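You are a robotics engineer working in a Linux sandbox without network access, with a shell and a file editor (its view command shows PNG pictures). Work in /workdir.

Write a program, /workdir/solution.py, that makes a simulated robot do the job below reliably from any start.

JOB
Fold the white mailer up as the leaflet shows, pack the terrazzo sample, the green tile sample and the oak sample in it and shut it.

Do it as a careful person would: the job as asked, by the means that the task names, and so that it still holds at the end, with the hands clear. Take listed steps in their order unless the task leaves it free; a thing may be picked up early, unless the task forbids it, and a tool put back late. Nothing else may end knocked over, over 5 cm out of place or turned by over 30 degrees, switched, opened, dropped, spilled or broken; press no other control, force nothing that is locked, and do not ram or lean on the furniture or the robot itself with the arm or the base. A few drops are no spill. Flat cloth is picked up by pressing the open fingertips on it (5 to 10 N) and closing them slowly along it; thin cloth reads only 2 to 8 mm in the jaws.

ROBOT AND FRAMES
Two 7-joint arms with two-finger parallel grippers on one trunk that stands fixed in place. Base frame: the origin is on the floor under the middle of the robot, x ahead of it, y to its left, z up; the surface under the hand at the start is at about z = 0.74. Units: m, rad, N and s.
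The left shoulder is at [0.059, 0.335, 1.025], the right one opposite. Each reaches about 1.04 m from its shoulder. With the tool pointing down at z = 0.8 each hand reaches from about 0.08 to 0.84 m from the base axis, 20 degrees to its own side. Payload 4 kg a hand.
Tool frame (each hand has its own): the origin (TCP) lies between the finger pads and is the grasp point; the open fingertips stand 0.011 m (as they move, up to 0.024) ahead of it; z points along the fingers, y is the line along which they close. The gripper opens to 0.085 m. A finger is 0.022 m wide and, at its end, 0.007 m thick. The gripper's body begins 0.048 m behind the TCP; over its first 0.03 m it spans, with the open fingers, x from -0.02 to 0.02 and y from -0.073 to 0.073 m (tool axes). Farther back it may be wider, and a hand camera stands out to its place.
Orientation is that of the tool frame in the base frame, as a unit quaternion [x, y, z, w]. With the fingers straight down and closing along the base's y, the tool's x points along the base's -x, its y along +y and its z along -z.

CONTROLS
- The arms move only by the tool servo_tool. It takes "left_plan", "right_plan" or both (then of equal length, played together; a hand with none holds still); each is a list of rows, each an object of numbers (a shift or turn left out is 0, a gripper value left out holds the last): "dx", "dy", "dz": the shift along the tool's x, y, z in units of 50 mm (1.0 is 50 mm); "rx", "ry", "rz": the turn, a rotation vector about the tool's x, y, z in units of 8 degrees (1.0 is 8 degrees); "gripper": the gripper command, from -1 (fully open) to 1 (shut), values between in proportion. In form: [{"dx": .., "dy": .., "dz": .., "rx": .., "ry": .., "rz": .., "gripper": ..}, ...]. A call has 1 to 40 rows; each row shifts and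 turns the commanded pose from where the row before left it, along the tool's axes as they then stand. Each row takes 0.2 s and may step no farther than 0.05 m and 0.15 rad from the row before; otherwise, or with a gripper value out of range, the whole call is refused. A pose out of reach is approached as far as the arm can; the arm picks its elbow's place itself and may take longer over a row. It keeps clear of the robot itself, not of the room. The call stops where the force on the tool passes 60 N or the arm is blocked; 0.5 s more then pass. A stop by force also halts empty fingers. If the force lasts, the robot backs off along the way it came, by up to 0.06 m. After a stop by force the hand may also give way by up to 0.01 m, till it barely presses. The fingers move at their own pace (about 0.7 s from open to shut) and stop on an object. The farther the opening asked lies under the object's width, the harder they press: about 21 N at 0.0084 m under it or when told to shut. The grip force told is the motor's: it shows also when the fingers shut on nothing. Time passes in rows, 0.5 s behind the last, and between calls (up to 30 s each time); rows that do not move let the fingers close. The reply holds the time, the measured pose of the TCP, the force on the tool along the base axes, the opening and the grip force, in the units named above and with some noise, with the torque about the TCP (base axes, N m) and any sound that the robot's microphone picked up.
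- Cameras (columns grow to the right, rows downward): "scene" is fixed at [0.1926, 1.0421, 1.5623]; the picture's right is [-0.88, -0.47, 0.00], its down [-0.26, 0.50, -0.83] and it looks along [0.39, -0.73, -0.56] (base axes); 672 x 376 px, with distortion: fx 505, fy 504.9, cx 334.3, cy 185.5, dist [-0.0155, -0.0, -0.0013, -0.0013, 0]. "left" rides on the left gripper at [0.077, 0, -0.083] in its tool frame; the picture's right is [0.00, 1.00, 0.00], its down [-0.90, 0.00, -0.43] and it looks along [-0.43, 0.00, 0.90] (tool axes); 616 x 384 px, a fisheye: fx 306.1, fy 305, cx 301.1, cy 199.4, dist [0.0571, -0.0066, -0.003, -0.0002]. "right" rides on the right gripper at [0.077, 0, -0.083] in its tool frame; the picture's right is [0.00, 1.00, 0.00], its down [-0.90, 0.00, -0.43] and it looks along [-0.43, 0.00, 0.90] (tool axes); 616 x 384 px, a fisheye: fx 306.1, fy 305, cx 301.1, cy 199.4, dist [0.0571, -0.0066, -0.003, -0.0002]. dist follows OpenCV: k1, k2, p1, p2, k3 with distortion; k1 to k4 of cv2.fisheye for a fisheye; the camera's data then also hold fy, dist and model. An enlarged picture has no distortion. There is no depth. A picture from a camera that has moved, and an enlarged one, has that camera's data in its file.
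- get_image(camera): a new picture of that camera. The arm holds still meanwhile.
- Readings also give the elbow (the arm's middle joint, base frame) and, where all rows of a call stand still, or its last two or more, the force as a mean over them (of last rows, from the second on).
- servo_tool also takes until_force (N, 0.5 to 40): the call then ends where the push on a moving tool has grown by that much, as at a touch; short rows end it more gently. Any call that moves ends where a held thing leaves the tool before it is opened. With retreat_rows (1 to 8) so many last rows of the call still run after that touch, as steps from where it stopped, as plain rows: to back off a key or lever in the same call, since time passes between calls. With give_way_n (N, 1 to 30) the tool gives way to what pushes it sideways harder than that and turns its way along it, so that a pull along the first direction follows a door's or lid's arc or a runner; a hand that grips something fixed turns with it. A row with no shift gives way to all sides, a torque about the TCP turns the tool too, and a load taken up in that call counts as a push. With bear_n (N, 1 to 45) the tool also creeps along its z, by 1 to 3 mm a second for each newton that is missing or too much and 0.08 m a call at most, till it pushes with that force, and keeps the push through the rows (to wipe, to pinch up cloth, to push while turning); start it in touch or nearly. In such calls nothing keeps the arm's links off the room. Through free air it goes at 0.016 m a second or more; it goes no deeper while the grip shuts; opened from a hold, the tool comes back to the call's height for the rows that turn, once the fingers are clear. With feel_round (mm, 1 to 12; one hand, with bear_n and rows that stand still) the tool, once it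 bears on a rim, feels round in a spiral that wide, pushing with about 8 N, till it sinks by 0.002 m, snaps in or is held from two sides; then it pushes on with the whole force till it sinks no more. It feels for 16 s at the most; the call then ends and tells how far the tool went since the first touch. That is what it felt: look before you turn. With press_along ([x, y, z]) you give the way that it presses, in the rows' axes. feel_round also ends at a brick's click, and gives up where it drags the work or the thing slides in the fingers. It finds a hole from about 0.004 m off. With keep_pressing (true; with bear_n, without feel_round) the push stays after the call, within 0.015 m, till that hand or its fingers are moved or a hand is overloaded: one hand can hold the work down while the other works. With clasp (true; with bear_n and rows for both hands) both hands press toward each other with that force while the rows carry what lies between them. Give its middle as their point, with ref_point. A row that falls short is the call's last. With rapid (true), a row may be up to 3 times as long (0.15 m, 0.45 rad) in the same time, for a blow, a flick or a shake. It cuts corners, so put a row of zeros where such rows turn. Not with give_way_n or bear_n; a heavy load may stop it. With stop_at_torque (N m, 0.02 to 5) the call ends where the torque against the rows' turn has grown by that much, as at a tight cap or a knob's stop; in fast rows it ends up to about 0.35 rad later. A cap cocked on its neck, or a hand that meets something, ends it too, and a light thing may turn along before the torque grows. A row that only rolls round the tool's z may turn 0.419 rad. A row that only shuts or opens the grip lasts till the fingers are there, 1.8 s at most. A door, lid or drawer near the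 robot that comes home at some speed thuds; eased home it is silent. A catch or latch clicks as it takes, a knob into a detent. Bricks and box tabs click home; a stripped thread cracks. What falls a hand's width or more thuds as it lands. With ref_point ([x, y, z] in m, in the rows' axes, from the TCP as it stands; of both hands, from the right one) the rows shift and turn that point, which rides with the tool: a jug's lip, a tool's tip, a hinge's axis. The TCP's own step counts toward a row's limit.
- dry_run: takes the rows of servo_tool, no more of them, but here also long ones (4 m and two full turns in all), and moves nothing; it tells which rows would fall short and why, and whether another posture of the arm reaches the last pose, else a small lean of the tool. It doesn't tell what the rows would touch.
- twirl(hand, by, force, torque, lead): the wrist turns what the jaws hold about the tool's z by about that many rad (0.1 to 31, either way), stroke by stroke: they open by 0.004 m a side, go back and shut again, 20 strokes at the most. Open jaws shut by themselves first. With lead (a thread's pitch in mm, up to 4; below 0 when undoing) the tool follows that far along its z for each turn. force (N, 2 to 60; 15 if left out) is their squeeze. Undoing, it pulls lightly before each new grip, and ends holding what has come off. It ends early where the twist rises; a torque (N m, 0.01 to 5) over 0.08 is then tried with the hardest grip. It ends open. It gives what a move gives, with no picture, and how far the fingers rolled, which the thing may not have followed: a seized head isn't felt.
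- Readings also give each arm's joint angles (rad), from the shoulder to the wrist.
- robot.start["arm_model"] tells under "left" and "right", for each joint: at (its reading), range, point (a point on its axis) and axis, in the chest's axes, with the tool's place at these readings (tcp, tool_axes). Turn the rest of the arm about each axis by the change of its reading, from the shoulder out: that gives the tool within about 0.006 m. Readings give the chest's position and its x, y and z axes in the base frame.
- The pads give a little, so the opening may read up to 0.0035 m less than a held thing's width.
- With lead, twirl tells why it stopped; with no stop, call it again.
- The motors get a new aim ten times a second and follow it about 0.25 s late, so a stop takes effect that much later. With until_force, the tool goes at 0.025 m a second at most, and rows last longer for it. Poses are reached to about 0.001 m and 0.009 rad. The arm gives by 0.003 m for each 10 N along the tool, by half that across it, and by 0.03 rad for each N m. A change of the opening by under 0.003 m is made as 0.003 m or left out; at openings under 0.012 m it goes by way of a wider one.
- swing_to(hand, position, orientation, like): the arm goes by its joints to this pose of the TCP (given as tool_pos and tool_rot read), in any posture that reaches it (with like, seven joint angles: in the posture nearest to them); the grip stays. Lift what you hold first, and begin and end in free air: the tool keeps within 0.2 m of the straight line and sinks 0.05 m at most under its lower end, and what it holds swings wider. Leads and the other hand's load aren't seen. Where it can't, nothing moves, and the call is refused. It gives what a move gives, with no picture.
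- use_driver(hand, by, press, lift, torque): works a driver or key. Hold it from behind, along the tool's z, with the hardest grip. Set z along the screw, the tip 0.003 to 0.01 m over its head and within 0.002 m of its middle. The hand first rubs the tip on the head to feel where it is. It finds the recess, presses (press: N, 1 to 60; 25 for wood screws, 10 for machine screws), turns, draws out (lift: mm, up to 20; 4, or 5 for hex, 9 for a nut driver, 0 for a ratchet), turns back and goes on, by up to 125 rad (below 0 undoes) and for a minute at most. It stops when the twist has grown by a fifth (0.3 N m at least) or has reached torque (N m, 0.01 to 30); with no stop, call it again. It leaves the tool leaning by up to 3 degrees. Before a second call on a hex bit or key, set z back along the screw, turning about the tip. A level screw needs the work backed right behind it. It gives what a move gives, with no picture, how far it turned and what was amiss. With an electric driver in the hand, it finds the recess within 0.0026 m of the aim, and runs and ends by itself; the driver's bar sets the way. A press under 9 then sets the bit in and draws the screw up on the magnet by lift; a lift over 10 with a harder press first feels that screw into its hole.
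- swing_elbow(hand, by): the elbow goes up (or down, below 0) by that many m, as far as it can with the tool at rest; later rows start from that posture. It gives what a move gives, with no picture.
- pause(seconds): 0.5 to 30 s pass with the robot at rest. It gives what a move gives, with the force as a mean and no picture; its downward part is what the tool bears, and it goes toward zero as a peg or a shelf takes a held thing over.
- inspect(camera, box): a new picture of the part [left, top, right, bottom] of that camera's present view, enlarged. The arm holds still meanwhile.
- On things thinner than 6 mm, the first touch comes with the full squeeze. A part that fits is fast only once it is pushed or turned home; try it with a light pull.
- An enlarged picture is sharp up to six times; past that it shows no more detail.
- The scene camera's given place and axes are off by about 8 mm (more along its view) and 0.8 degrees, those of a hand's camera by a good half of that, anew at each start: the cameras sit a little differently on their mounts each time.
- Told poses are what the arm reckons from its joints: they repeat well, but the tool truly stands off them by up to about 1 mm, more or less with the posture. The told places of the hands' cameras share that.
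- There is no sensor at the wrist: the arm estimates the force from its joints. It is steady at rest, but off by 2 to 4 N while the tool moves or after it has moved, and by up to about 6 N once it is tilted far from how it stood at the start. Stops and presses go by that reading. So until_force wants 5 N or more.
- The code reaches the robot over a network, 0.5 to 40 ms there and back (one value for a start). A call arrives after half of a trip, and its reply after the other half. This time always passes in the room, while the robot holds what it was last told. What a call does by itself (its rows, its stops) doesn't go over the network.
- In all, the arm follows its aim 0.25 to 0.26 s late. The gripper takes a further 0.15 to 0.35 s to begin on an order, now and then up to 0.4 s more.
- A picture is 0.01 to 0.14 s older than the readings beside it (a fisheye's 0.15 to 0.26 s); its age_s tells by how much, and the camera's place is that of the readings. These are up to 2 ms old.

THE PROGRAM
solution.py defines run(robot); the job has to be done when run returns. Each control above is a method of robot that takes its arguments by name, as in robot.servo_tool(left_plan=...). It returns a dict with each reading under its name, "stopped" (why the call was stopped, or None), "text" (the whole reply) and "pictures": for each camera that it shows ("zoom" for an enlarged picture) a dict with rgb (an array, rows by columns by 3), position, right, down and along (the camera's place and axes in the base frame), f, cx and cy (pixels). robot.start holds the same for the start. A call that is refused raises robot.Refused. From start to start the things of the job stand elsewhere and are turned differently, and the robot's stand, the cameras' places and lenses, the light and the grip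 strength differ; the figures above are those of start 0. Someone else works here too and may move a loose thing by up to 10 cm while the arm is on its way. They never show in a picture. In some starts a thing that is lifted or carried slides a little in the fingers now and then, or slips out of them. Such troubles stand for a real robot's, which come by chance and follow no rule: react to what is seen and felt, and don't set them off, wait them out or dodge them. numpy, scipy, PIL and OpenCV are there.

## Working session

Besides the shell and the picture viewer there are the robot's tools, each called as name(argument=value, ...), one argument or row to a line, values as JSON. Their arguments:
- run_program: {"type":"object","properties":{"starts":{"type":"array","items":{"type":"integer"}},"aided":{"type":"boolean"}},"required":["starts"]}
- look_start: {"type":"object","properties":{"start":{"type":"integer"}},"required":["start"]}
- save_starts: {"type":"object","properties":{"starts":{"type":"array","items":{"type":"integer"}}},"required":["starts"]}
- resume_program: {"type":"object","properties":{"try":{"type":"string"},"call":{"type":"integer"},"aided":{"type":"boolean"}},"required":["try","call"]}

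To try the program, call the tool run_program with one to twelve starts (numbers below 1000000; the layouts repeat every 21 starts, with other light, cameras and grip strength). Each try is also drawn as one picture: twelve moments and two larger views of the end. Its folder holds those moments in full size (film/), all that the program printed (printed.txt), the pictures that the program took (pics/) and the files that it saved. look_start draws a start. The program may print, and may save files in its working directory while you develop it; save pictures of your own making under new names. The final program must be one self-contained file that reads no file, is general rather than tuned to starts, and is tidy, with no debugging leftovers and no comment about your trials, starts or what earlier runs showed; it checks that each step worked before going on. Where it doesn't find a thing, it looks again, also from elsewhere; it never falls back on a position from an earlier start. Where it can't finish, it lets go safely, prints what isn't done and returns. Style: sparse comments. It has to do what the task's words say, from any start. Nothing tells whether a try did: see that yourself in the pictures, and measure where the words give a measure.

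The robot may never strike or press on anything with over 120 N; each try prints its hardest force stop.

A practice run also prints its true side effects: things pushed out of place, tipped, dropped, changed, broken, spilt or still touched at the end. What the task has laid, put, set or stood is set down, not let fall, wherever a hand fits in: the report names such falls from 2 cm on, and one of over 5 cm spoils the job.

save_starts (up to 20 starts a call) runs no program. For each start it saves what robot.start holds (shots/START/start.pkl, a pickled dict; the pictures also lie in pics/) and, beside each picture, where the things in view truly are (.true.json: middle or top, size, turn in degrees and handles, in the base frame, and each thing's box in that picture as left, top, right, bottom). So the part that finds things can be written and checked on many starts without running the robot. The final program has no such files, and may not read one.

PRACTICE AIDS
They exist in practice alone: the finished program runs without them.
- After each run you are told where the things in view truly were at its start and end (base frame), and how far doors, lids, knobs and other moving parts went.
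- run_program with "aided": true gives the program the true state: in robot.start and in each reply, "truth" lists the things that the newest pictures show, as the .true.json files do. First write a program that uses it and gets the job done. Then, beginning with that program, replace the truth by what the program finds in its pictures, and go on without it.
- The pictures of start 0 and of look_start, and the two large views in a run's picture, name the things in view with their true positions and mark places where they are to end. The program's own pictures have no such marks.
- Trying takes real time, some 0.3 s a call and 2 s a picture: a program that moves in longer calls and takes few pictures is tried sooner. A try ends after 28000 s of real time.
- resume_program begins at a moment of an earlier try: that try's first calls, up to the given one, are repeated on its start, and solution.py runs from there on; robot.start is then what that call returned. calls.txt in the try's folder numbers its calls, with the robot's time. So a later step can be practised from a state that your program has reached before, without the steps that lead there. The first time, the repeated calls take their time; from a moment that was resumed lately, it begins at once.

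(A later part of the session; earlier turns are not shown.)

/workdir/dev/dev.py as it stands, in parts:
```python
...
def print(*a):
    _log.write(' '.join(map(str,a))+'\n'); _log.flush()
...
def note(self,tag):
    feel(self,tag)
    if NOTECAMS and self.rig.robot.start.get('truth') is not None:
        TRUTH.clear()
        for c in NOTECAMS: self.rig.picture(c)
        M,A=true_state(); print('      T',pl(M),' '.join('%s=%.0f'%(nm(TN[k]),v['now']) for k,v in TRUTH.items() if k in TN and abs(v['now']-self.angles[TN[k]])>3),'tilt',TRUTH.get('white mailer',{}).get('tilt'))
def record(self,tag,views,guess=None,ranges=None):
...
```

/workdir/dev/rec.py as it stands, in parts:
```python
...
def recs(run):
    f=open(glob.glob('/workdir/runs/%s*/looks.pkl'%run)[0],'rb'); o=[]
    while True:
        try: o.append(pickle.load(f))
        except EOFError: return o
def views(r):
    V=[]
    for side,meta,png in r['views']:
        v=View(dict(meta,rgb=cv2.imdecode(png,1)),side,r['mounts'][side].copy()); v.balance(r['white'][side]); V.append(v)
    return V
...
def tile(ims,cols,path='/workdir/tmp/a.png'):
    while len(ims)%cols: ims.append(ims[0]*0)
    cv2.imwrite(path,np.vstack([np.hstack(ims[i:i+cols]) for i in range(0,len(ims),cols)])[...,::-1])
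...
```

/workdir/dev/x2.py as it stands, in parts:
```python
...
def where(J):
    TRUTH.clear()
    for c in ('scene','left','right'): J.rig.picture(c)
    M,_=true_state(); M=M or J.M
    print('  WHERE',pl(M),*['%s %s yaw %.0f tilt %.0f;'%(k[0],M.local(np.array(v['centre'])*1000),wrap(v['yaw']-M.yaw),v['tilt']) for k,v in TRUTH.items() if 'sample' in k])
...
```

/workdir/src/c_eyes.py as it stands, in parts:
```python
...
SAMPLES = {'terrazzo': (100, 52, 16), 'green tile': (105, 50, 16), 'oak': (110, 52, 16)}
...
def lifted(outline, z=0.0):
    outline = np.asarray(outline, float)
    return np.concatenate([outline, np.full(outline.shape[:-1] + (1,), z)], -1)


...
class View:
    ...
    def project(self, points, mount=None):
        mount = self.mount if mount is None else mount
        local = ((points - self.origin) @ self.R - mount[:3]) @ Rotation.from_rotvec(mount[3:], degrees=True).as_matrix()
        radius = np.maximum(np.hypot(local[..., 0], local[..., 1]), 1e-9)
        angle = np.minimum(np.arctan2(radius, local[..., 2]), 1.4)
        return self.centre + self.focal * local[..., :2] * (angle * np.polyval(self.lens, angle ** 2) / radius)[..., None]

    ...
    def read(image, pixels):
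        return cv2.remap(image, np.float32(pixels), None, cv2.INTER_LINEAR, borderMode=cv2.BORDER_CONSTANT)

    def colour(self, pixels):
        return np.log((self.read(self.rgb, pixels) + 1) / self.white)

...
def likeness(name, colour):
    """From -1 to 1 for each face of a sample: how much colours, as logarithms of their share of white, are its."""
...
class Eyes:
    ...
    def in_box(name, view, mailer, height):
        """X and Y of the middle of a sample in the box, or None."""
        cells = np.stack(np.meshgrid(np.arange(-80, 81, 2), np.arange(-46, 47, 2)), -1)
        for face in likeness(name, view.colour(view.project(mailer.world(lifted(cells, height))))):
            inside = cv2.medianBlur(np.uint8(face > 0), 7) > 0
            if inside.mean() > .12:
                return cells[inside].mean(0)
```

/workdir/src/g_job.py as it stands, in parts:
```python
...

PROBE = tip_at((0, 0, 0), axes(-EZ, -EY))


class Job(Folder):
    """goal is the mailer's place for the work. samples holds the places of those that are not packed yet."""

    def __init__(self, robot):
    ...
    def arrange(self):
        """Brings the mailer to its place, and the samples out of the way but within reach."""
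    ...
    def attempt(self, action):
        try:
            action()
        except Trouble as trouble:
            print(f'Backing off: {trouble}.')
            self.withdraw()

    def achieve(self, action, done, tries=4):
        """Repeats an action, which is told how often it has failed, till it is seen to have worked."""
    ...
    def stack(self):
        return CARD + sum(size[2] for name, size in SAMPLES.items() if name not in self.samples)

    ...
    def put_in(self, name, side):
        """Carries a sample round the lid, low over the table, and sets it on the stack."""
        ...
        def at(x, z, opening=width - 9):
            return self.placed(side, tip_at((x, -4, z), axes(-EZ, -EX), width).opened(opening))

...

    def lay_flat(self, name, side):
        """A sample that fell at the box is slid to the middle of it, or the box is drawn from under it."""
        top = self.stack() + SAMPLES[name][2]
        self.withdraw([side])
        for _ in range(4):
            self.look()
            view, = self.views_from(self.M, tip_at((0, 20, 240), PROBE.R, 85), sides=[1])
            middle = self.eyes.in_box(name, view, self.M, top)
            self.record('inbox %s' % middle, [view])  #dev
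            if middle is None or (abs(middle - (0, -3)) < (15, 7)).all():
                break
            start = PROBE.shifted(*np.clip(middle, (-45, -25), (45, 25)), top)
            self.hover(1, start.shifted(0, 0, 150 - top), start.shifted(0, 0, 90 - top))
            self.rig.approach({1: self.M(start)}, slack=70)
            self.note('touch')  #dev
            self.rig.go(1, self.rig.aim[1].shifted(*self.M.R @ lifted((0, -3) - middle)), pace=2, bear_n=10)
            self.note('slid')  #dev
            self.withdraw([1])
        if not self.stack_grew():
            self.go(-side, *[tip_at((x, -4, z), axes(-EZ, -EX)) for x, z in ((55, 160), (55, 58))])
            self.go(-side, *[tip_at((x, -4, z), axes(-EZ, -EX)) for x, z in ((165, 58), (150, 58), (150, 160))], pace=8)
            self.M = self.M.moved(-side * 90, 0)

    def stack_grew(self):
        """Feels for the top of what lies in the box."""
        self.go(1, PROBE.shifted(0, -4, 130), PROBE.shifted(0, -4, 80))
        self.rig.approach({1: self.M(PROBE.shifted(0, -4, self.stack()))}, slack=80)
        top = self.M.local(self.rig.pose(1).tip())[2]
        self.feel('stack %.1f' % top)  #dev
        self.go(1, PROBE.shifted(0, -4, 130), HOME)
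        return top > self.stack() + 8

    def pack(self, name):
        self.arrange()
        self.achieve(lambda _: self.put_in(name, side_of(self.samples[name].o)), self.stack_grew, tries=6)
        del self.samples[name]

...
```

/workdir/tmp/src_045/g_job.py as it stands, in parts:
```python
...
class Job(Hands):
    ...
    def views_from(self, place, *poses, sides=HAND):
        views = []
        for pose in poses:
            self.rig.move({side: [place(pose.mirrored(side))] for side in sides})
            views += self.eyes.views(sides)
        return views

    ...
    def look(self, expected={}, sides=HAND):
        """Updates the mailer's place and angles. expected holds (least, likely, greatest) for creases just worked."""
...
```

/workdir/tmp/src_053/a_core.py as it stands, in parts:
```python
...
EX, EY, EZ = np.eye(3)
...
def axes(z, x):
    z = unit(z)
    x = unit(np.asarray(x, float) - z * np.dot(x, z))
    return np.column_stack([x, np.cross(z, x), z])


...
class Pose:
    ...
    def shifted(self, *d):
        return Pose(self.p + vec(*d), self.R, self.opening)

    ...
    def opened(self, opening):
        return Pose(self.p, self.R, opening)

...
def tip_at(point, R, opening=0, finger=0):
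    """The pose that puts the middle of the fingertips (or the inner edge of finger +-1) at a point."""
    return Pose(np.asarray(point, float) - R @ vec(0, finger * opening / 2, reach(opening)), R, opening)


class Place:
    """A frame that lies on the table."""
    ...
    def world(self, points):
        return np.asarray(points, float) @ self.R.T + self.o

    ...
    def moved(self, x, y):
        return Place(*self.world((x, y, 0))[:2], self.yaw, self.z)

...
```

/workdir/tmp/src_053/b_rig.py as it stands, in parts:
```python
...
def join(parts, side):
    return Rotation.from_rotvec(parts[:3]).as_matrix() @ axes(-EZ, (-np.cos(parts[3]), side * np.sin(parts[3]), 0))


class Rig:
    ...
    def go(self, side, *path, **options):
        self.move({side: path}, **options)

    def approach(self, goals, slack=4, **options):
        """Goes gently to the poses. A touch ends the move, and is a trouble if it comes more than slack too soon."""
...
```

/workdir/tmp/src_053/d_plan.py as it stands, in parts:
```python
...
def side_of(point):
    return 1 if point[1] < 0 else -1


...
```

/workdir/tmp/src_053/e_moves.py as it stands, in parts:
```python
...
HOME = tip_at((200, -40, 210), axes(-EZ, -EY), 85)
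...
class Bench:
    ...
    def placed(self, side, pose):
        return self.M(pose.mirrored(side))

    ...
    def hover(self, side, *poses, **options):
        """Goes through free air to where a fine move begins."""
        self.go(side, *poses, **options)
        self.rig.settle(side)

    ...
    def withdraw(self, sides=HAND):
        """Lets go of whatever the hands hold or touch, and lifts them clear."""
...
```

```bash
cd /workdir; dev/p | head -60; cat > dev/t2.py <<'E'
from rec import *
R=recs('059')
ims=[]
G=np.stack(np.meshgrid(np.arange(-100,101,1.),np.arange(60,-61,-1.)),-1)
for r in R:
    if r['tag'].startswith('inbox'):
        print(r['tag'],r['call'],list(r['places']))
        v,=views(r); M=Place(*r['est'],740)
        top=3+16*(4-len(r['places']))
        rgb=v.read(v.rgb,v.project(M.world(lifted(G,top)))); col=np.log((rgb+1)/v.white)
        ch=col-col.mean(-1,keepdims=True)
        tex=cv2.blur(np.abs(ch-cv2.blur(ch,(13,13))).sum(-1).astype(np.float32),(11,11))
        ims+=[cv2.resize(np.uint8(rgb),None,fx=2,fy=2), cv2.resize(np.uint8(np.dstack([np.clip(tex*4000,0,255)]*3)),None,fx=2,fy=2)]
tile(ims,4)
E
cd dev && python3 t2.py
```

```text
DROPPED at 125
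slip at 97.37508398421323 43.7
 WHERE (509.3 8.8 -89.5) t [125.8 1.5 44. ] yaw -180 tilt 52; g [414.3 149.8 8. ] yaw -103 tilt 0; o [-304.1 222.7 8. ] yaw -100 tilt 0;
#392 805s INBOX [-1.1 -4.8] (510.2 8.5 -89.6) err [0.9 -0.2 -0.3] f=89 b=88 lid=-17 fe=90/90 be=90/90 o=90/90 t=92/92 i=88/88 w=3/1 | true: t[512 -117 784 91 52] g[663 -404 748 168 0] o[
#394 811s stack 3.2 | r [0.3 -4.6 3.2] o0 F[-2 -1 1] | l [-199.8 -40.6 210.1] o85 F[0 -1 0]
 WHERE (500.7 99.0 -100.1) t [204.8 47.9 8. ] yaw -171 tilt 0; g [466.8 247.9 8. ] yaw -92 tilt 0; o [-252.6 187. 8. ] yaw -89 tilt 0;
Backing off: dropped.
#419 856s stack 3.2 | r [0.2 -4.2 3.2] o0 F[0 -2 0] | l [-200.2 -40.3 210.1] o85 F[0 -1 0]
NOT DONE 0
drag terrazzo [512. -112. 740.] [672. -236. 740.]
#427 876s pressed | r [205.8 46.6 16.1] o0 F[2 -5 18] | l [-107.7 -32. 439.6] o85 F[1 -1 -1]
#428 880s dragged | r [296.4 224.9 16.2] o0 F[-3 -7 14] | l [-108. -31.8 439.9] o85 F[1 -1 -1]
#445 909s pressed | r [87.7 -15.8 71.9] o0 F[1 -1 12] | l [-87.5 -16.5 71.9] o0 F[0 -3 12]
 find 0.456058 61.532196 0.456058 61.532196 2.8342770573585025
#449 914s dragged | r [184.3 19.7 71.1] o0 F[-2 -3 12] | l [8.7 -11.2 71.9] o0 F[-7 -2 15]
DROPPED at 62
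slip at 34.549133347989624 43.3
 WHERE (503.4 5.0 -90.2) t [58. -3.2 47. ] yaw -180 tilt 52; g [408.3 161.3 8. ] yaw -102 tilt 0; o [-310.9 224.3 8. ] yaw -99 tilt 0;
#494 977s INBOX [10.3 -2.8] (503.5 4.6 -90.6) err [0.1 -0.3 -0.3] f=90 b=88 lid=-16 fe=90/90 be=90/90 o=90/90 t=92/92 i=88/88 w=2/1 | true: t[500 -53 787 90 52] g[663 -404 748 168 0] o[729 3
#496 982s stack 3.3 | r [0.8 -3.3 3.3] o0 F[-1 -1 1] | l [-199.4 -41.4 209.6] o85 F[1 -1 0]
 WHERE (503.0 94.4 -91.8) t [57.5 -2.3 47. ] yaw 180 tilt 51; g [493.3 175.3 8. ] yaw -100 tilt 0; o [-227.4 219.1 8. ] yaw -97 tilt 0;
Backing off: dropped.
#521 1029s stack 3.4 | r [-0.1 -3.5 3.4] o0 F[0 -2 4] | l [-200.4 -41. 209.8] o85 F[1 0 0]
NOT DONE 1
#537 1050s pressed | r [89.6 -16.3 71.5] o0 F[1 -2 9] | l [-87.4 -15. 71.9] o0 F[-1 -1 16]
 find 0.41114956 50.70604 0.41114956 50.70604 2.508046286551295
#541 1056s dragged | r [181.2 -9.9 71.3] o0 F[-4 -1 7] | l [3.3 -12.8 72. ] o0 F[-6 -1 15]
grip 42.9 0.1
Backing off: the fingers missed the terrazzo sample.
 !! call 589 row 16 (right hand): touch
#589 1122s stack 12.0 | r [-2.1 -3.2 12. ] o0 F[-3 -2 2] | l [-200.5 -40.1 209.7] o85 F[0 -2 -1]
 WHERE (504.1 4.0 -90.0) t [47. -3.1 44. ] yaw -180 tilt 44; g [408. 158.8 8. ] yaw -102 tilt 0; o [-311. 224.9 8. ] yaw -99 tilt 0;
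DROPPED at 102
slip at 74.3477139735267 41.099999999999994
 WHERE (504.3 4.1 -90.1) t [46.1 -3.2 43. ] yaw -180 tilt 44; g [172. 18. 8.] yaw 19 tilt 180; o [-311.4 224.1 8. ] yaw -99 tilt 0;
#628 1176s INBOX NONE (504.0 3.7 -90.4) err [-0.3 -0.2 -0.5] f=90 b=88 lid=-16 fe=90/90 be=90/90 o=90/90 t=92/92 i=88/88 w=3/1 | true: t[501 -42 783 90 44] g[522 -168 748 -71 180] o[729 315 
#630 1181s stack 19.2 | r [0.1 -3.4 19.2] o0 F[-1 0 0] | l [-200.1 -40.2 211.3] o85 F[1 -2 0]
 WHERE (502.7 93.4 -90.7) t [46.5 -3.1 43. ] yaw 180 tilt 44; g [261.2 22.5 8. ] yaw 20 tilt 180; o [-224.3 223.6 8. ] yaw -98 tilt 0;
Backing off: dropped.
#655 1225s stack 19.0 | r [-0.4 -2.8 19. ] o0 F[-2 -1 0] | l [-200.7 -40. 210.2] o85 F[0 -2 0]
NOT DONE 0
#663 1240s pressed | r [88.1 -14.7 72. ] o0 F[0 -2 11] | l [-87.3 -16.5 71.9] o0 F[-1 -2 15]
 find 0.432969 60.15644 0.432969 60.15644 1.5699221927476663
#667 1246s dragged | r [179.7 -11.1 71.3] o0 F[-4 0 8] | l [1.2 -14.1 72.1] o0 F[-8 -1 16]
drag green tile [520. -168. 740.] [528. -392. 740.]
#684 1274s pressed | r [171.6 15.2 16. ] o0 F[0 -2 13] | l [-205.8 -15.9 438.7] o85 F[-1 -2 0]
#685 1279s dragged | r [390.7 25.3 16.1] o0 F[-5 -2 15] | l [-206.3 -16.4 438.8] o85 F[-1 -2 0]
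DROPPED at 75
slip at 46.51893137981017 41.4
 WHERE (503.2 4.0 -90.0) t [43. -3.2 42. ] yaw -180 tilt 42; g [8. -6.2 40. ] yaw 0 tilt 145; o [-311. 225.8 8. ] yaw -99 tilt 0;
#730 1345s INBOX [14.1 -3.5] (503.6 3.6 -90.2) err [0.4 -0.4 -0.3] f=90 b=88 lid=-16 fe=90/90 be=90/90 o=90/90 t=92/92 i=88/88 w=2/1 | true: t[500 -39 782 90 42] g[497 -4 780 -90 145] o[729 
 !! call 732 row 11 (right hand): touch
#732 1349s stack 46.2 | r [-2. -2.7 46.2] o0 F[-2 -1 1] | l [-199.4 -41.3 209.6] o85 F[1 -2 1]
 WHERE (503.0 3.3 -90.0) t [43.3 -3. 42. ] yaw -180 tilt 42; g [7.3 -6. 40. ] yaw 0 tilt 145; o [-311.7 226. 8. ] yaw -99 tilt 0;
Backing off: dropped.
 !! call 755 row 10 (right hand): touch
#755 1378s stack 46.7 | r [-0.6 -4.1 46.7] o0 F[-1 -2 2] | l [-201. -39.4 209.6] o85 F[1 -2 -1]
 WHERE (502.9 2.7 -90.0) t [43.7 -2.9 42. ] yaw -180 tilt 42; g [7.7 -5.9 40. ] yaw 0 tilt 145; o [-312.4 225.9 8. ] yaw -99 tilt 0;
DROPPED at 112
slip at 84.01741833979159 52.2
inbox [-1.1 -4.8] 392 ['terrazzo', 'green tile', 'oak']
inbox [10.3 -2.8] 494 ['terrazzo', 'green tile', 'oak']
inbox None 628 ['green tile', 'oak']
inbox [14.1 -3.5] 730 ['green tile', 'oak']
```

View /workdir/tmp/a.png

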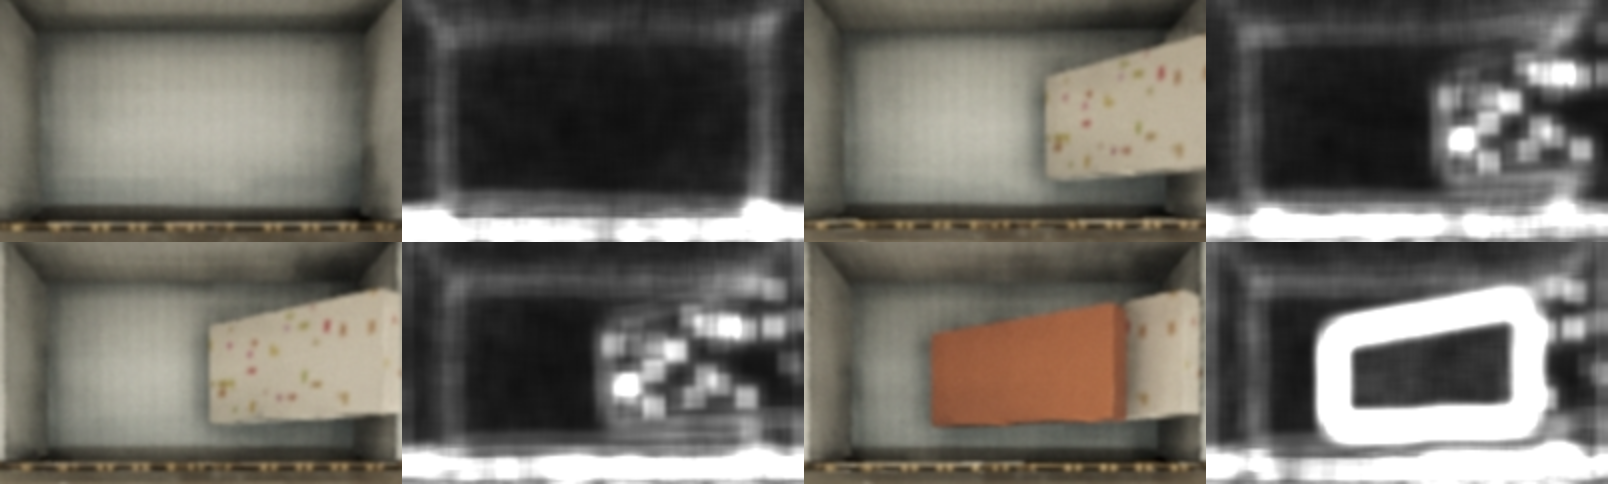

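```bash
cd /workdir; cat > dev/t2.py <<'E'
from rec import *
import os
G=np.stack(np.meshgrid(np.arange(-40,41,2.),np.arange(18,-5,-2.)),-1)
np.set_printoptions(precision=2,suppress=True)
for d in sorted(glob.glob('/workdir/runs/05[345]_*')):
    R=recs(os.path.basename(d))
    L=[r for r in R if r['tag'].startswith('look') and len(r['places'])==3 and r['angles']['lid']<-10]
    o=[]
    for r in L[0],L[-1]:
        V=views(r); M=Place(*r['est'],740)
        for v in V[2:4]:
            col=v.colour(v.project(M.world(lifted(G,19)))); c=np.median(col.reshape(-1,3),0)
            o.append('g%.2f r-g%.3f r-b%.3f'%(c[1],c[0]-c[1],c[0]-c[2]))
    print(d[-7:],' | '.join(o))
R=recs('059')
G=np.stack(np.meshgrid(np.arange(-80,81,10.),np.arange(8,-9,-2.)),-1)
for r in R:
    if r['tag'].startswith('inbox'):
        v,=views(r); M=Place(*r['est'],740); col=np.median(v.colour(v.project(M.world(lifted(G,19)))),0)
        print(col[:,0]-col[:,1]); print(col[:,1])
E
cd dev && python3 t2.py
```

```text
_start5 g-0.13 r-g0.000 r-b0.001 | g-0.20 r-g-0.002 r-b-0.001 | g-0.13 r-g0.028 r-b0.061 | g-0.15 r-g0.029 r-b0.063
_start6 g0.04 r-g-0.006 r-b-0.006 | g-0.07 r-g-0.007 r-b-0.009 | g-0.03 r-g0.020 r-b0.040 | g-0.11 r-g0.023 r-b0.043
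_start7 g-0.03 r-g-0.002 r-b0.002 | g-0.12 r-g-0.005 r-b-0.005 | g0.03 r-g0.036 r-b0.068 | g-0.22 r-g0.033 r-b0.062
start21 g-0.11 r-g0.009 r-b0.025 | g-0.06 r-g0.042 r-b0.062 | g-0.05 r-g0.026 r-b0.063 | g-0.08 r-g0.062 r-b0.103
start22 g-0.10 r-g-0.009 r-b-0.010 | g-0.08 r-g-0.009 r-b-0.007 | g-0.16 r-g0.036 r-b0.071 | g-0.04 r-g0.029 r-b0.062
start23 g0.03 r-g0.006 r-b0.019 | g0.00 r-g0.000 r-b0.000 | g-0.07 r-g0.031 r-b0.078 | g0.00 r-g0.000 r-b0.002
start24 g0.07 r-g-0.001 r-b0.006 | g-0.04 r-g-0.005 r-b0.003 | g-0.06 r-g0.030 r-b0.067 | g-0.03 r-g0.028 r-b0.066
start25 g-0.02 r-g-0.001 r-b0.007 | g-0.08 r-g-0.002 r-b0.004 | g0.00 r-g0.025 r-b0.060 | g-0.02 r-g0.026 r-b0.060
start29 g-0.15 r-g-0.003 r-b0.003 | g-0.07 r-g-0.002 r-b0.003 | g-0.15 r-g0.034 r-b0.070 | g0.00 r-g0.032 r-b0.070
start30 g-0.15 r-g-0.004 r-b-0.004 | g-0.11 r-g-0.006 r-b-0.010 | g-0.19 r-g0.032 r-b0.064 | g-0.07 r-g0.028 r-b0.058
start31 g-0.08 r-g-0.000 r-b0.009 | g-0.10 r-g0.020 r-b0.063 | g0.05 r-g0.024 r-b0.058 | g-0.10 r-g0.044 r-b0.113
start32 g-0.04 r-g-0.006 r-b-0.001 | g-0.05 r-g-0.006 r-b0.001 | g-0.11 r-g0.030 r-b0.073 | g-0.13 r-g0.031 r-b0.081
start33 g-0.10 r-g-0.004 r-b-0.003 | g-0.04 r-g-0.004 r-b-0.003 | g-0.10 r-g0.028 r-b0.052 | g0.09 r-g0.027 r-b0.055
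start34 g-0.07 r-g-0.003 r-b-0.004 | g-0.13 r-g-0.000 r-b-0.020 | g-0.11 r-g0.031 r-b0.061 | g-0.06 r-g0.033 r-b0.046
start35 g-0.10 r-g0.002 r-b0.010 | g-0.16 r-g0.004 r-b0.014 | g-0.10 r-g0.033 r-b0.082 | g-0.22 r-g0.038 r-b0.092
[-0.04 -0.   -0.01 -0.01 -0.01 -0.01 -0.01 -0.   -0.01 -0.   -0.01 -0.01 -0.   -0.01 -0.01 -0.01 -0.03]
[-0.81 -0.49 -0.33 -0.28 -0.21 -0.16 -0.16 -0.16 -0.14 -0.15 -0.17 -0.17 -0.21 -0.26 -0.34 -0.56 -0.89]
[-0.02 -0.02 -0.02 -0.01 -0.01 -0.01 -0.   -0.01 -0.01 -0.02  0.01  0.04  0.1   0.04  0.04  0.04  0.04]
[-0.81 -0.47 -0.32 -0.24 -0.19 -0.13 -0.14 -0.15 -0.16 -0.28 -0.5  -0.23 -0.31 -0.21 -0.2  -0.21 -0.19]
[-0.04 -0.01 -0.02 -0.01 -0.01 -0.01 -0.01 -0.01 -0.02  0.04  0.04  0.05  0.04  0.04  0.03  0.03  0.03]
[-0.86 -0.47 -0.32 -0.21 -0.18 -0.15 -0.15 -0.22 -0.5  -0.22 -0.2  -0.21 -0.2  -0.17 -0.16 -0.15 -0.15]
[-0.02 -0.02 -0.02 -0.02  0.07  0.47  0.47  0.47  0.47  0.46  0.46  0.46  0.46  0.45  0.46  0.07  0.06]
[-0.89 -0.47 -0.38 -0.43 -0.75 -0.85 -0.84 -0.81 -0.79 -0.76 -0.74 -0.72 -0.7  -0.69 -0.95 -0.55 -0.27]
```

```bash
cd /workdir; python3 - <<'E'
import re
p='src/c_eyes.py'; s=open(p).read()
old=s[s.index('        """X and Y of the middle of a sample in the box, or None."""'):]
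new='''        """X and Y of the middle of a sample in the box, or None. Terrazzo is a little warmer than the card."""
        cells = np.stack(np.meshgrid(np.arange(-80, 81, 2), np.arange(-44, 45, 2)), -1)
        colour = view.colour(view.project(mailer.world(lifted(cells, height))))
        warmth = colour[..., 0] - colour[..., 2]
        for face in [warmth - np.percentile(warmth, 25) - .04] if name == 'terrazzo' else likeness(name, colour):
            inside = cv2.medianBlur(np.uint8(face > 0), 9) > 0
            if inside.mean() > .12:
                return cells[inside].mean(0)
'''
s=s.replace(old,new); open(p,'w').write(s)
p='src/g_job.py'; s=open(p).read()
s=s.replace('''    def stack_grew(self):
        """Feels for the top of what lies in the box."""''','''    def stack_grew(self, name):
        """Feels whether the sample's top is where it should be."""''')
s=s.replace("return top > self.stack() + 8","return abs(top - self.stack() - SAMPLES[name][2]) < 5")
s=s.replace("if not self.stack_grew():","if not self.stack_grew(name):")
s=s.replace("self.achieve(lambda _: self.put_in(name, side_of(self.samples[name].o)), self.stack_grew, tries=6)","self.achieve(lambda _: self.put_in(name, side_of(self.samples[name].o)), lambda: self.stack_grew(name), tries=6)")
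open(p,'w').write(s)
E
grep -h 'stack ' runs/05[345]_*/log.txt | awk '{print $4}' | sort -n | tr '\n' ' '; echo; cat dev/chk.py | head; cat > dev/t2.py <<'E'
from rec import *
R=recs('059')
for r in R:
    if r['tag'].startswith('inbox'):
        v,=views(r); M=Place(*r['est'],740)
        print([Eyes.in_box(n,v,M,19) for n in SAMPLES])
E
cd dev; python3 t2.py; cd ..; sed -i 's/DROPS.extend(.*/DROPS.extend([62,75,45])/' dev/x2.py; dev/b x2.py 357 055_start29
```

```text
3.4 3.5 3.6 18.7 18.7 18.7 18.8 18.9 18.9 18.9 18.9 18.9 19.1 19.1 19.1 19.2 19.2 19.3 19.3 19.4 34.7 34.8 34.8 34.8 34.8 34.9 34.9 34.9 34.9 34.9 35.0 35.1 35.3 35.5 35.5 35.5 35.7 35.8 50.7 50.8 50.8 50.8 50.9 50.9 50.9 50.9 50.9 50.9 51.1 51.3 51.3 51.3 51.7 
# offline clearance + reach checker
import sys, pickle, glob, numpy as np, cv2
src=''.join(open(f).read()+'\n' for f in sorted(glob.glob('/workdir/src/*.py')))
exec(src)
np.set_printoptions(precision=1,suppress=True,linewidth=200)
AM=pickle.load(open('/workdir/shots/0/start.pkl','rb'))['arm_model']
def fk(h,q):
    m=AM[h]; R=np.eye(3); t=vec(0,0,1025); P=[];W=[]
    for a,p,w,x in zip(m['at'],m['point'],m['axis'],q):
        p=vec(*p)*1000; P.append(R@p+t); W.append(R@unit(w)); Q=turn(w,np.degrees(x-a)); t=t+R@(p-Q@p); R=R@Q
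[None, None, None]
[array([46.7, -0.6]), None, None]
[array([39. , -2.1]), None, None]
[array([21.2, -1.5]), array([14.5, -1.1]), array([14.8, -0.5])]
```

resume_program(
  try="055_start29",
  call=357,
  aided=true,
)

```text
start 29: the program ran to its end; ended at 1316 s after 359 calls; force stops 0; side effects: terrazzo sample was let fall 4 cm into its place; picture: runs/060_start29/film.png
truly, at the start (base frame, m): white mailer middle [0.545, 0.001, 0.741], turned -82.0 degrees; terrazzo sample middle [0.824, -0.17, 0.748], turned 51.0 degrees; white mailer inside top [0.549, 0.001, 0.743], turned -82.0 degrees; green tile sample middle [0.622, -0.301, 0.748], turned 170.0 degrees; oak sample middle [0.793, 0.312, 0.748], turned 171.0 degrees; white mailer left wall top middle [0.521, 0.165, 0.741], turned to -0.0 degrees (shut 90.0, open 0.0); white mailer left outer wall middle [0.526, 0.127, 0.741], turned to -0.0 degrees (shut 90.0, open 0.0); white mailer left inner wall middle [0.516, 0.201, 0.741], turned to -0.0 degrees (shut 90.0, open 0.0); white mailer left front ear middle [0.445, 0.1, 0.741], turned to -0.0 degrees (shut 90.0, open 0.0); white mailer left back ear middle [0.612, 0.124, 0.741], turned to 0.0 degrees (shut 90.0, open 0.0); white mailer front wall middle [0.46, -0.012, 0.741], turned to -0.0 degrees (shut 90.0, open 0.0); white mailer back wall middle [0.63, 0.013, 0.741], turned to -0.0 degrees (shut 90.0, open 0.0); white mailer left lid wing middle [0.697, 0.132, 0.741], turned to 0.0 degrees (shut 90.0, open 0.0); white mailer right front ear middle [0.478, -0.123, 0.741], turned to -0.0 degrees (shut 90.0, open 0.0); white mailer lid middle [0.714, 0.026, 0.741], turned to -0.0 degrees (shut 90.0, open 0.0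); white mailer right outer wall middle [0.564, -0.126, 0.741], turned to -0.0 degrees (shut 90.0, open 0.0)
truly, at the end (base frame, m): white mailer middle [0.503, 0.006, 0.741], turned -90.0 degrees; terrazzo sample middle [0.499, -0.039, 0.783], turned 90.0 degrees; white mailer inside top [0.507, 0.006, 0.743], turned -90.0 degrees; green tile sample middle [0.663, -0.404, 0.748], turned 168.0 degrees; oak sample middle [0.729, 0.315, 0.748], turned 171.0 degrees; white mailer right lid wing middle [0.572, -0.101, 0.857], turned to 1.2 degrees (shut 90.0, open 0.0); white mailer left lid wing middle [0.57, 0.113, 0.857], turned to 0.0 degrees (shut 90.0, open 0.0); white mailer left wall top middle [0.502, 0.096, 0.811], turned to 90.3 degrees (shut 90.0, open 0.0); white mailer right wall top middle [0.504, -0.085, 0.81], turned to 93.5 degrees (shut 90.0, open 0.0); white mailer left outer wall middle [0.502, 0.099, 0.776], turned to 89.6 degrees (shut 90.0, open 0.0); white mailer right outer wall middle [0.504, -0.088, 0.776], turned to 89.6 degrees (shut 90.0, open 0.0); white mailer left inner wall middle [0.502, 0.092, 0.777], turned to 89.1 degrees (shut 90.0, open 0.0); white mailer right inner wall middle [0.504, -0.081, 0.776], turned to 85.9 degrees (shut 90.0, open 0.0); white mailer left back ear middle [0.531, 0.096, 0.775], turned to 89.4 degrees (shut 90.0, open 0.0); white mailer tuck flap middle [0.598, 0.006, 0.934], turned to 0.3 degrees (shut 90.0, open 0.0); white mailer lid middle [0.571, 0.006, 0.858], turned to -18.5 degrees (shut 90.0, open 0.0)
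truly, parts that move: white mailer left wall top turns from 90 (shut) to 0 (open) degrees: -0 at the start, -0 to 91.3 on the way, 90.3 at the end; white mailer left outer wall turns from 90 (shut) to 0 (open) degrees: -0 at the start, -0 to 90.4 on the way, 89.6 at the end; white mailer left inner wall turns from 90 (shut) to 0 (open) degrees: -0 at the start, -0 to 92.6 on the way, 89.1 at the end; white mailer left front ear turns from 90 (shut) to 0 (open) degrees: -0 at the start, -0 to 90.1 on the way, 89.4 at the end; white mailer left back ear turns from 90 (shut) to 0 (open) degrees: 0 at the start, 0 to 89.5 on the way, 89.4 at the end; white mailer front wall turns from 90 (shut) to 0 (open) degrees: -0 at the start, -0 to 89.5 on the way, 89.5 at the end; white mailer back wall turns from 90 (shut) to 0 (open) degrees: -0 at the start, -0 to 89.5 on the way, 89.5 at the end; white mailer left lid wing turns from 90 (shut) to 0 (open) degrees: 0 at the start, 0 to 0 on the way, 0 at the end
```

```bash
cd /workdir; dev/p | head -70; tail -15 runs/060_start29/log.txt | cut -c1-200
```

```text
DROPPED at 62
slip at 35.40990479292235 43.7
 WHERE (508.8 -7.6 -88.2) t [57.3 -4.6 47. ] yaw -180 tilt 52; g [401. 141.7 8. ] yaw -104 tilt 0; o [-315.5 230.2 8. ] yaw -101 tilt 0;
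#392 807s INBOX [47. -1.2] (509.3 -7.8 -88.5) err [0.6 -0.2 -0.1] f=89 b=88 lid=-17 fe=90/90 be=90/90 o=90/90 t=92/92 i=88/88 w=2/1 | true: t[506 -65 787 92 52] g[663 -404 748 168 0] o[729 
 !! call 394 row 11 (right hand): touch
#394 811s touch | r [43.3 -0.7 49.1] o0 F[-2 -1 1] | l [-200.2 -40.7 211.2] o85 F[0 -2 0]
#396 816s slid | r [-1.3 -1. 3.1] o0 F[4 -2 11] | l [-200.1 -40.8 211.3] o85 F[0 -1 0]
#413 839s INBOX [48.1 -1.5] (509.3 -11.0 -88.6) err [-0.1 -0.5 -0.1] f=90 b=88 lid=-17 fe=90/90 be=90/90 o=90/90 t=92/92 i=88/88 w=3/1 | true: t[506 -69 788 91 53] g[663 -404 748 168 0] o[72
 !! call 415 row 12 (right hand): touch
#415 844s touch | r [43.1 -0.1 47.1] o0 F[-1 -1 0] | l [-200.4 -39.2 210.6] o85 F[-1 -2 0]
#417 849s slid | r [-1.1 -1.2 3.1] o0 F[3 -1 10] | l [-200.3 -39.3 210.7] o85 F[0 -2 0]
#434 871s INBOX [48. -1.] (509.4 -13.4 -88.6) err [-0. -0.4 -0.2] f=90 b=88 lid=-17 fe=90/90 be=90/90 o=90/90 t=92/92 i=88/88 w=3/1 | true: t[507 -72 788 91 53] g[663 -404 748 168 0] o[729 3
 !! call 436 row 12 (right hand): touch
#436 876s touch | r [41.3 0.3 46.8] o0 F[-1 -1 0] | l [-199.9 -40.2 209.9] o85 F[1 -1 1]
#438 882s slid | r [-4.5 0. 3.1] o0 F[3 0 9] | l [-199.9 -40.3 209.9] o85 F[1 -1 1]
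#455 903s INBOX [45.4 -4.7] (509.6 -11.4 -88.6) err [-0. -0.1 -0.2] f=90 b=88 lid=-17 fe=90/90 be=90/90 o=90/90 t=92/92 i=88/88 w=3/1 | true: t[507 -71 788 91 53] g[663 -404 748 168 0] o[729
 !! call 457 row 13 (right hand): touch
#457 908s touch | r [40.9 -3.3 44.4] o0 F[-1 -2 1] | l [-199.8 -40.1 210.3] o85 F[0 -1 1]
#459 913s slid | r [-3.6 1. 3. ] o0 F[4 -2 10] | l [-199.7 -40.3 210.4] o85 F[0 -1 1]
#466 932s stack 3.2 | r [-0.8 -3.8 3.2] o0 F[0 -1 4] | l [-199.8 -40.2 210.3] o85 F[0 -2 0]
 WHERE (507.7 78.2 -88.9) t [57.1 -4.7 47. ] yaw 180 tilt 51; g [485. 146.4 8. ] yaw -103 tilt 0; o [-232.7 225.7 8. ] yaw -100 tilt 0;
Backing off: dropped.
#491 977s stack 3.2 | r [0.7 -3.3 3.2] o0 F[-1 -1 1] | l [-199.3 -40.6 210.3] o85 F[1 0 1]
NOT DONE 0
#507 999s pressed | r [87.2 -16.2 72.2] o0 F[0 -4 12] | l [-88.4 -14.4 72.5] o0 F[-1 -1 12]
 find 0.40882352 56.96456 0.40882352 56.96456 2.012383741569203
#511 1005s dragged | r [161.1 -22.5 70.9] o0 F[-5 -2 8] | l [-14.6 -17.9 71.4] o0 F[-6 -3 13]
grip 43.3 0.1
Backing off: the fingers missed the terrazzo sample.
 !! call 559 row 16 (right hand): touch
#559 1072s stack 13.5 | r [-3.4 -3.5 13.5] o0 F[-2 -1 -1] | l [-199.9 -39.7 209.6] o85 F[0 -1 0]
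NOT DONE 1
grip 43.3 0.1
Backing off: the fingers missed the terrazzo sample.
 !! call 598 row 16 (right hand): touch
#598 1133s stack 12.5 | r [-4. -3.7 12.5] o0 F[0 -1 1] | l [-200.3 -40.7 210.4] o85 F[0 -1 1]
NOT DONE 2
grip 43.3 0.1
Backing off: the fingers missed the terrazzo sample.
 !! call 637 row 16 (right hand): touch
#637 1192s stack 13.7 | r [-2.6 -3.3 13.7] o0 F[-1 0 0] | l [-199.9 -39.6 209.5] o85 F[1 -2 1]
NOT DONE 3
grip 42.9 0.1
Backing off: the fingers missed the terrazzo sample.
 !! call 676 row 16 (right hand): touch
#676 1252s stack 12.5 | r [-4.2 -3.5 12.5] o0 F[0 0 1] | l [-200. -40.7 209.9] o85 F[1 -1 0]
NOT DONE 4
grip 42.9 0.1
Backing off: the fingers missed the terrazzo sample.
 !! call 715 row 16 (right hand): touch
#715 1314s stack 12.7 | r [-4.1 -2.8 12.7] o0 F[0 0 2] | l [-201. -39.9 209.4] o85 F[-1 -2 0]
NOT DONE 5
Traceback (most recent call last):
 File "solution.py", line 1629, in run
 try: main(robot)
 ~~~~^^^^^^^
 File "solution.py", line 1660, in main
 for name in SAMPLES: J.pack(name); where(J)
 ~~~~~~^^^^^^
 File "solution.py", line 1503, in pack
 self.achieve(lambda _: self.put_in(name, side_of(self.samples[name].o)), lambda: self.stack_grew(name), tries=6)
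 ~~~~~~~~~~~~^^^^^^^^^^^^^^^^^^^^^^^^^^^^^^^^^^^^^^^^^^^^^^^^^^^^^^^^^^^^^^^^^^^^^^^^^^^^^^^^^^^^^^^^^^^^^^^^^^^^
 File "solution.py", line 1416, in achieve
 raise Trouble(f'{tries} tries did not work')
<run_path>.Trouble: 6 tries did not work

NOT DONE 5
Traceback (most recent call last):
  File "solution.py", line 1629, in run
    try: main(robot)
         ~~~~^^^^^^^
  File "solution.py", line 1660, in main
    for name in SAMPLES: J.pack(name); where(J)
                         ~~~~~~^^^^^^
  File "solution.py", line 1503, in pack
    self.achieve(lambda _: self.put_in(name, side_of(self.samples[name].o)), lambda: self.stack_grew(name), tries=6)
    ~~~~~~~~~~~~^^^^^^^^^^^^^^^^^^^^^^^^^^^^^^^^^^^^^^^^^^^^^^^^^^^^^^^^^^^^^^^^^^^^^^^^^^^^^^^^^^^^^^^^^^^^^^^^^^^^
  File "solution.py", line 1416, in achieve
    raise Trouble(f'{tries} tries did not work')
<run_path>.Trouble: 6 tries did not work
```

```bash
cd /workdir; python3 - <<'E'
p='src/g_job.py'; s=open(p).read()
a=s.index('    def lay_flat'); b=s.index('    def stack_grew')
new='''    def lay_flat(self, name, side):
        """A sample that leans on a wall is pressed down and slid to the middle, or the box is drawn from under it."""
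        top = self.stack() + SAMPLES[name][2]
        self.withdraw([side])
        for _ in range(4):
            self.look()
            view, = self.views_from(self.M, tip_at((0, 20, 240), PROBE.R, 85), sides=[1])
            middle = self.eyes.in_box(name, view, self.M, top)
            self.record('inbox %s' % middle, [view])  #dev
            if middle is None or (abs(middle - (0, -3)) < (15, 7)).all():
                break
            x, y = np.clip(middle * (2 * side, 1), (-40, -12), (60, 8))
            self.go(1, HOME)
            self.hover(side, over_box(x, y, 160), over_box(x, y, 110))
            self.rig.approach({side: self.placed(side, over_box(x, y, top))}, slack=90)
            self.note('touch')  #dev
            touch = self.rig.aim[side]
            self.rig.go(side, *[touch] * 15, touch.shifted(*self.M.R @ lifted((0, -3) - middle)), pace=2, bear_n=20)
            self.note('slid')  #dev
            self.withdraw([side])
        if not self.stack_grew(name):
            self.go(-side, over_box(55, -4, 160), over_box(55, -4, 58))
            self.go(-side, over_box(165, -4, 58), over_box(150, -4, 58), over_box(150, -4, 160), pace=8)
            self.M = self.M.moved(-side * 90, 0)

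'''
s=s[:a]+new+s[b:]
s=s.replace('''PROBE = tip_at((0, 0, 0), axes(-EZ, -EY))
''','''PROBE = tip_at((0, 0, 0), axes(-EZ, -EY))


def over_box(x, y, z, opening=0):
    return tip_at((x, y, z), axes(-EZ, -EX), opening)
''')
s=s.replace("return self.placed(side, tip_at((x, -4, z), axes(-EZ, -EX), width).opened(opening))","return self.placed(side, over_box(x, -4, z, width).opened(opening))")
open(p,'w').write(s)
E
python3 - <<'E'
p='/workdir/dev/x2.py'; s=open(p).read()
s=s.replace("    for name in SAMPLES: J.pack(name); where(J)","""    for name in SAMPLES:
        J.arrange(); J.attempt(lambda: J.put_in(name, side_of(J.samples[name].o))); J.look(); ok=J.stack_grew(name); where(J)
        if not ok: break
        del J.samples[name]""")
open(p,'w').write(s)
E
dev/b x2.py 357 055_start29
```

```text
(no output)
```

resume_program(
  try="055_start29",
  call=357,
  aided=true,
)

```text
start 29: the program ran to its end; ended at 1023 s after 144 calls; force stops 0; side effects: terrazzo sample was let fall 4 cm into its place; picture: runs/061_start29/film.png
truly, at the start (base frame, m): white mailer middle [0.545, 0.001, 0.741], turned -82.0 degrees; terrazzo sample middle [0.824, -0.17, 0.748], turned 51.0 degrees; white mailer inside top [0.549, 0.001, 0.743], turned -82.0 degrees; green tile sample middle [0.622, -0.301, 0.748], turned 170.0 degrees; oak sample middle [0.793, 0.312, 0.748], turned 171.0 degrees; white mailer left wall top middle [0.521, 0.165, 0.741], turned to -0.0 degrees (shut 90.0, open 0.0); white mailer left outer wall middle [0.526, 0.127, 0.741], turned to -0.0 degrees (shut 90.0, open 0.0); white mailer left inner wall middle [0.516, 0.201, 0.741], turned to -0.0 degrees (shut 90.0, open 0.0); white mailer left front ear middle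 [0.445, 0.1, 0.741], turned to -0.0 degrees (shut 90.0, open 0.0); white mailer left back ear middle [0.612, 0.124, 0.741], turned to 0.0 degrees (shut 90.0, open 0.0); white mailer front wall middle [0.46, -0.012, 0.741], turned to -0.0 degrees (shut 90.0, open 0.0); white mailer back wall middle [0.63, 0.013, 0.741], turned to -0.0 degrees (shut 90.0, open 0.0); white mailer left lid wing middle [0.697, 0.132, 0.741], turned to 0.0 degrees (shut 90.0, open 0.0); white mailer right front ear middle [0.478, -0.123, 0.741], turned to -0.0 degrees (shut 90.0, open 0.0); white mailer lid middle [0.714, 0.026, 0.741], turned to -0.0 degrees (shut 90.0, open 0.0); white mailer right outer wall middle [0.564, -0.126, 0.741], turned to -0.0 degrees (shut 90.0, open 0.0)
truly, at the end (base frame, m): white mailer middle [0.501, 0.076, 0.741], turned -89.0 degrees; terrazzo sample middle [0.504, 0.01, 0.791], turned 91.0 degrees; white mailer inside top [0.505, 0.076, 0.743], turned -89.0 degrees; green tile sample middle [0.663, -0.404, 0.748], turned 168.0 degrees; oak sample middle [0.729, 0.315, 0.748], turned 171.0 degrees; white mailer right lid wing middle [0.571, -0.03, 0.857], turned to 1.1 degrees (shut 90.0, open 0.0); white mailer left lid wing middle [0.567, 0.185, 0.857], turned to 0.0 degrees (shut 90.0, open 0.0); white mailer left wall top middle [0.5, 0.167, 0.811], turned to 81.3 degrees (shut 90.0, open 0.0); white mailer right wall top middle [0.503, -0.014, 0.81], turned to 92.4 degrees (shut 90.0, open 0.0); white mailer right outer wall middle [0.503, -0.017, 0.776], turned to 89.6 degrees (shut 90.0, open 0.0); white mailer left outer wall middle [0.499, 0.17, 0.776], turned to 89.7 degrees (shut 90.0, open 0.0); white mailer left inner wall middle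 [0.5, 0.163, 0.778], turned to 98.0 degrees (shut 90.0, open 0.0); white mailer right inner wall middle [0.503, -0.01, 0.777], turned to 87.0 degrees (shut 90.0, open 0.0); white mailer right back ear middle [0.532, -0.013, 0.775], turned to 89.4 degrees (shut 90.0, open 0.0); white mailer left back ear middle [0.529, 0.167, 0.775], turned to 89.5 degrees (shut 90.0, open 0.0); white mailer tuck flap middle [0.595, 0.078, 0.934], turned to 0.3 degrees (shut 90.0, open 0.0)
truly, parts that move: white mailer left wall top turns from 90 (shut) to 0 (open) degrees: -0 at the start, -0 to 91 on the way, 81.3 at the end; white mailer left outer wall turns from 90 (shut) to 0 (open) degrees: -0 at the start, -0 to 89.7 on the way, 89.7 at the end; white mailer left inner wall turns from 90 (shut) to 0 (open) degrees: -0 at the start, -0 to 98 on the way, 98 at the end; white mailer left front ear turns from 90 (shut) to 0 (open) degrees: -0 at the start, -0 to 89.5 on the way, 89.5 at the end; white mailer left back ear turns from 90 (shut) to 0 (open) degrees: 0 at the start, 0 to 89.5 on the way, 89.5 at the end; white mailer front wall turns from 90 (shut) to 0 (open) degrees: -0 at the start, -0 to 89.5 on the way, 89.3 at the end; white mailer back wall turns from 90 (shut) to 0 (open) degrees: -0 at the start, -0 to 89.5 on the way, 89.5 at the end; white mailer left lid wing turns from 90 (shut) to 0 (open) degrees: 0 at the start, 0 to 0 on the way, 0 at the end
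```

```bash
cd /workdir; dev/p | cut -c1-150 | head -60
```

```text
DROPPED at 62
slip at 33.24693628939502 43.7
 WHERE (509.8 -7.0 -87.6) t [59.2 2.7 48. ] yaw 180 tilt 53; g [403.1 136.4 8. ] yaw -104 tilt 0; o [-312.5 232.5 8. ] yaw -101 tilt 0;
#392 806s INBOX [46.5 3.4] (510.2 -7.3 -87.9) err [0.6 -0.2 -0.2] f=90 b=88 lid=-17 fe=90/90 be=90/90 o=90/90 t=92/92 i=88/88 w=2/1 | true: t[515 -66 
 !! call 395 row 10 (right hand): touch
#395 816s touch | r [58.5 4.5 73.9] o0 F[-2 -1 0] | l [-200.3 -40.8 210.8] o85 F[1 -1 0]
#397 824s slid | r [14.9 -1.9 3.6] o0 F[-1 0 0] | l [-200.3 -40.9 210.8] o85 F[0 -1 0]
#414 848s INBOX [48.5 5.2] (507.2 -13.2 -87.7) err [-0.5 -0.1 0. ] f=89 b=87 lid=-18 fe=90/90 be=90/90 o=90/90 t=92/92 i=88/88 w=2/1 | true: t[512 -73
 !! call 417 row 10 (right hand): touch
#417 856s touch | r [57.7 6.2 73.3] o0 F[-2 -1 1] | l [-199.7 -40.2 210. ] o85 F[0 -3 0]
#419 865s slid | r [13.4 2.2 3.1] o0 F[6 -3 17] | l [-199.9 -40.5 210.2] o85 F[0 -3 0]
#436 891s INBOX [49.5 4.8] (507.9 -13.3 -87.9) err [-0.3 -0.2 -0.3] f=89 b=87 lid=-18 fe=90/90 be=90/90 o=90/90 t=92/92 i=88/88 w=3/1 | true: t[513 -7
 !! call 439 row 12 (right hand): touch
#439 899s touch | r [55. 5.3 69.1] o0 F[-1 -1 0] | l [-200.6 -40.3 210.8] o85 F[0 -2 0]
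#442 909s slid | r [8.4 3.6 2.8] o0 F[7 0 19] | l [-200.5 -40.5 210.9] o85 F[0 -2 0]
#459 934s INBOX [52. 3.9] (507.1 -12.9 -87.8) err [-0.2 -0.1 -0.3] f=89 b=87 lid=-18 fe=90/90 be=90/90 o=90/90 t=92/92 i=88/88 w=2/1 | true: t[511 -77
#462 944s touch | r [57.8 4.3 21.3] o0 F[-4 -1 5] | l [-199.8 -40.4 210. ] o85 F[0 -1 0]
#465 954s slid | r [12.4 1.3 3. ] o0 F[7 1 18] | l [-199.7 -40.6 210.1] o85 F[0 -1 0]
#472 976s stack 3.6 | r [-0.1 -3.4 3.6] o0 F[-1 -2 1] | l [-199.8 -40.4 209.9] o85 F[0 -1 1]
 WHERE (501.3 76.2 -88.7) t [66.2 1.2 51. ] yaw 180 tilt 62; g [483.7 150.9 8. ] yaw -103 tilt 0; o [-233.7 233. 8. ] yaw -100 tilt 0;
Backing off: dropped.
#497 1020s stack 3.3 | r [-0.4 -4. 3.3] o0 F[0 -1 4] | l [-199.6 -40.5 210.2] o85 F[-1 -2 0]
 WHERE (501.1 76.3 -88.7) t [66.3 1.4 51. ] yaw 180 tilt 62; g [483.7 151.3 8. ] yaw -103 tilt 0; o [-233.7 233. 8. ] yaw -100 tilt 0;
```

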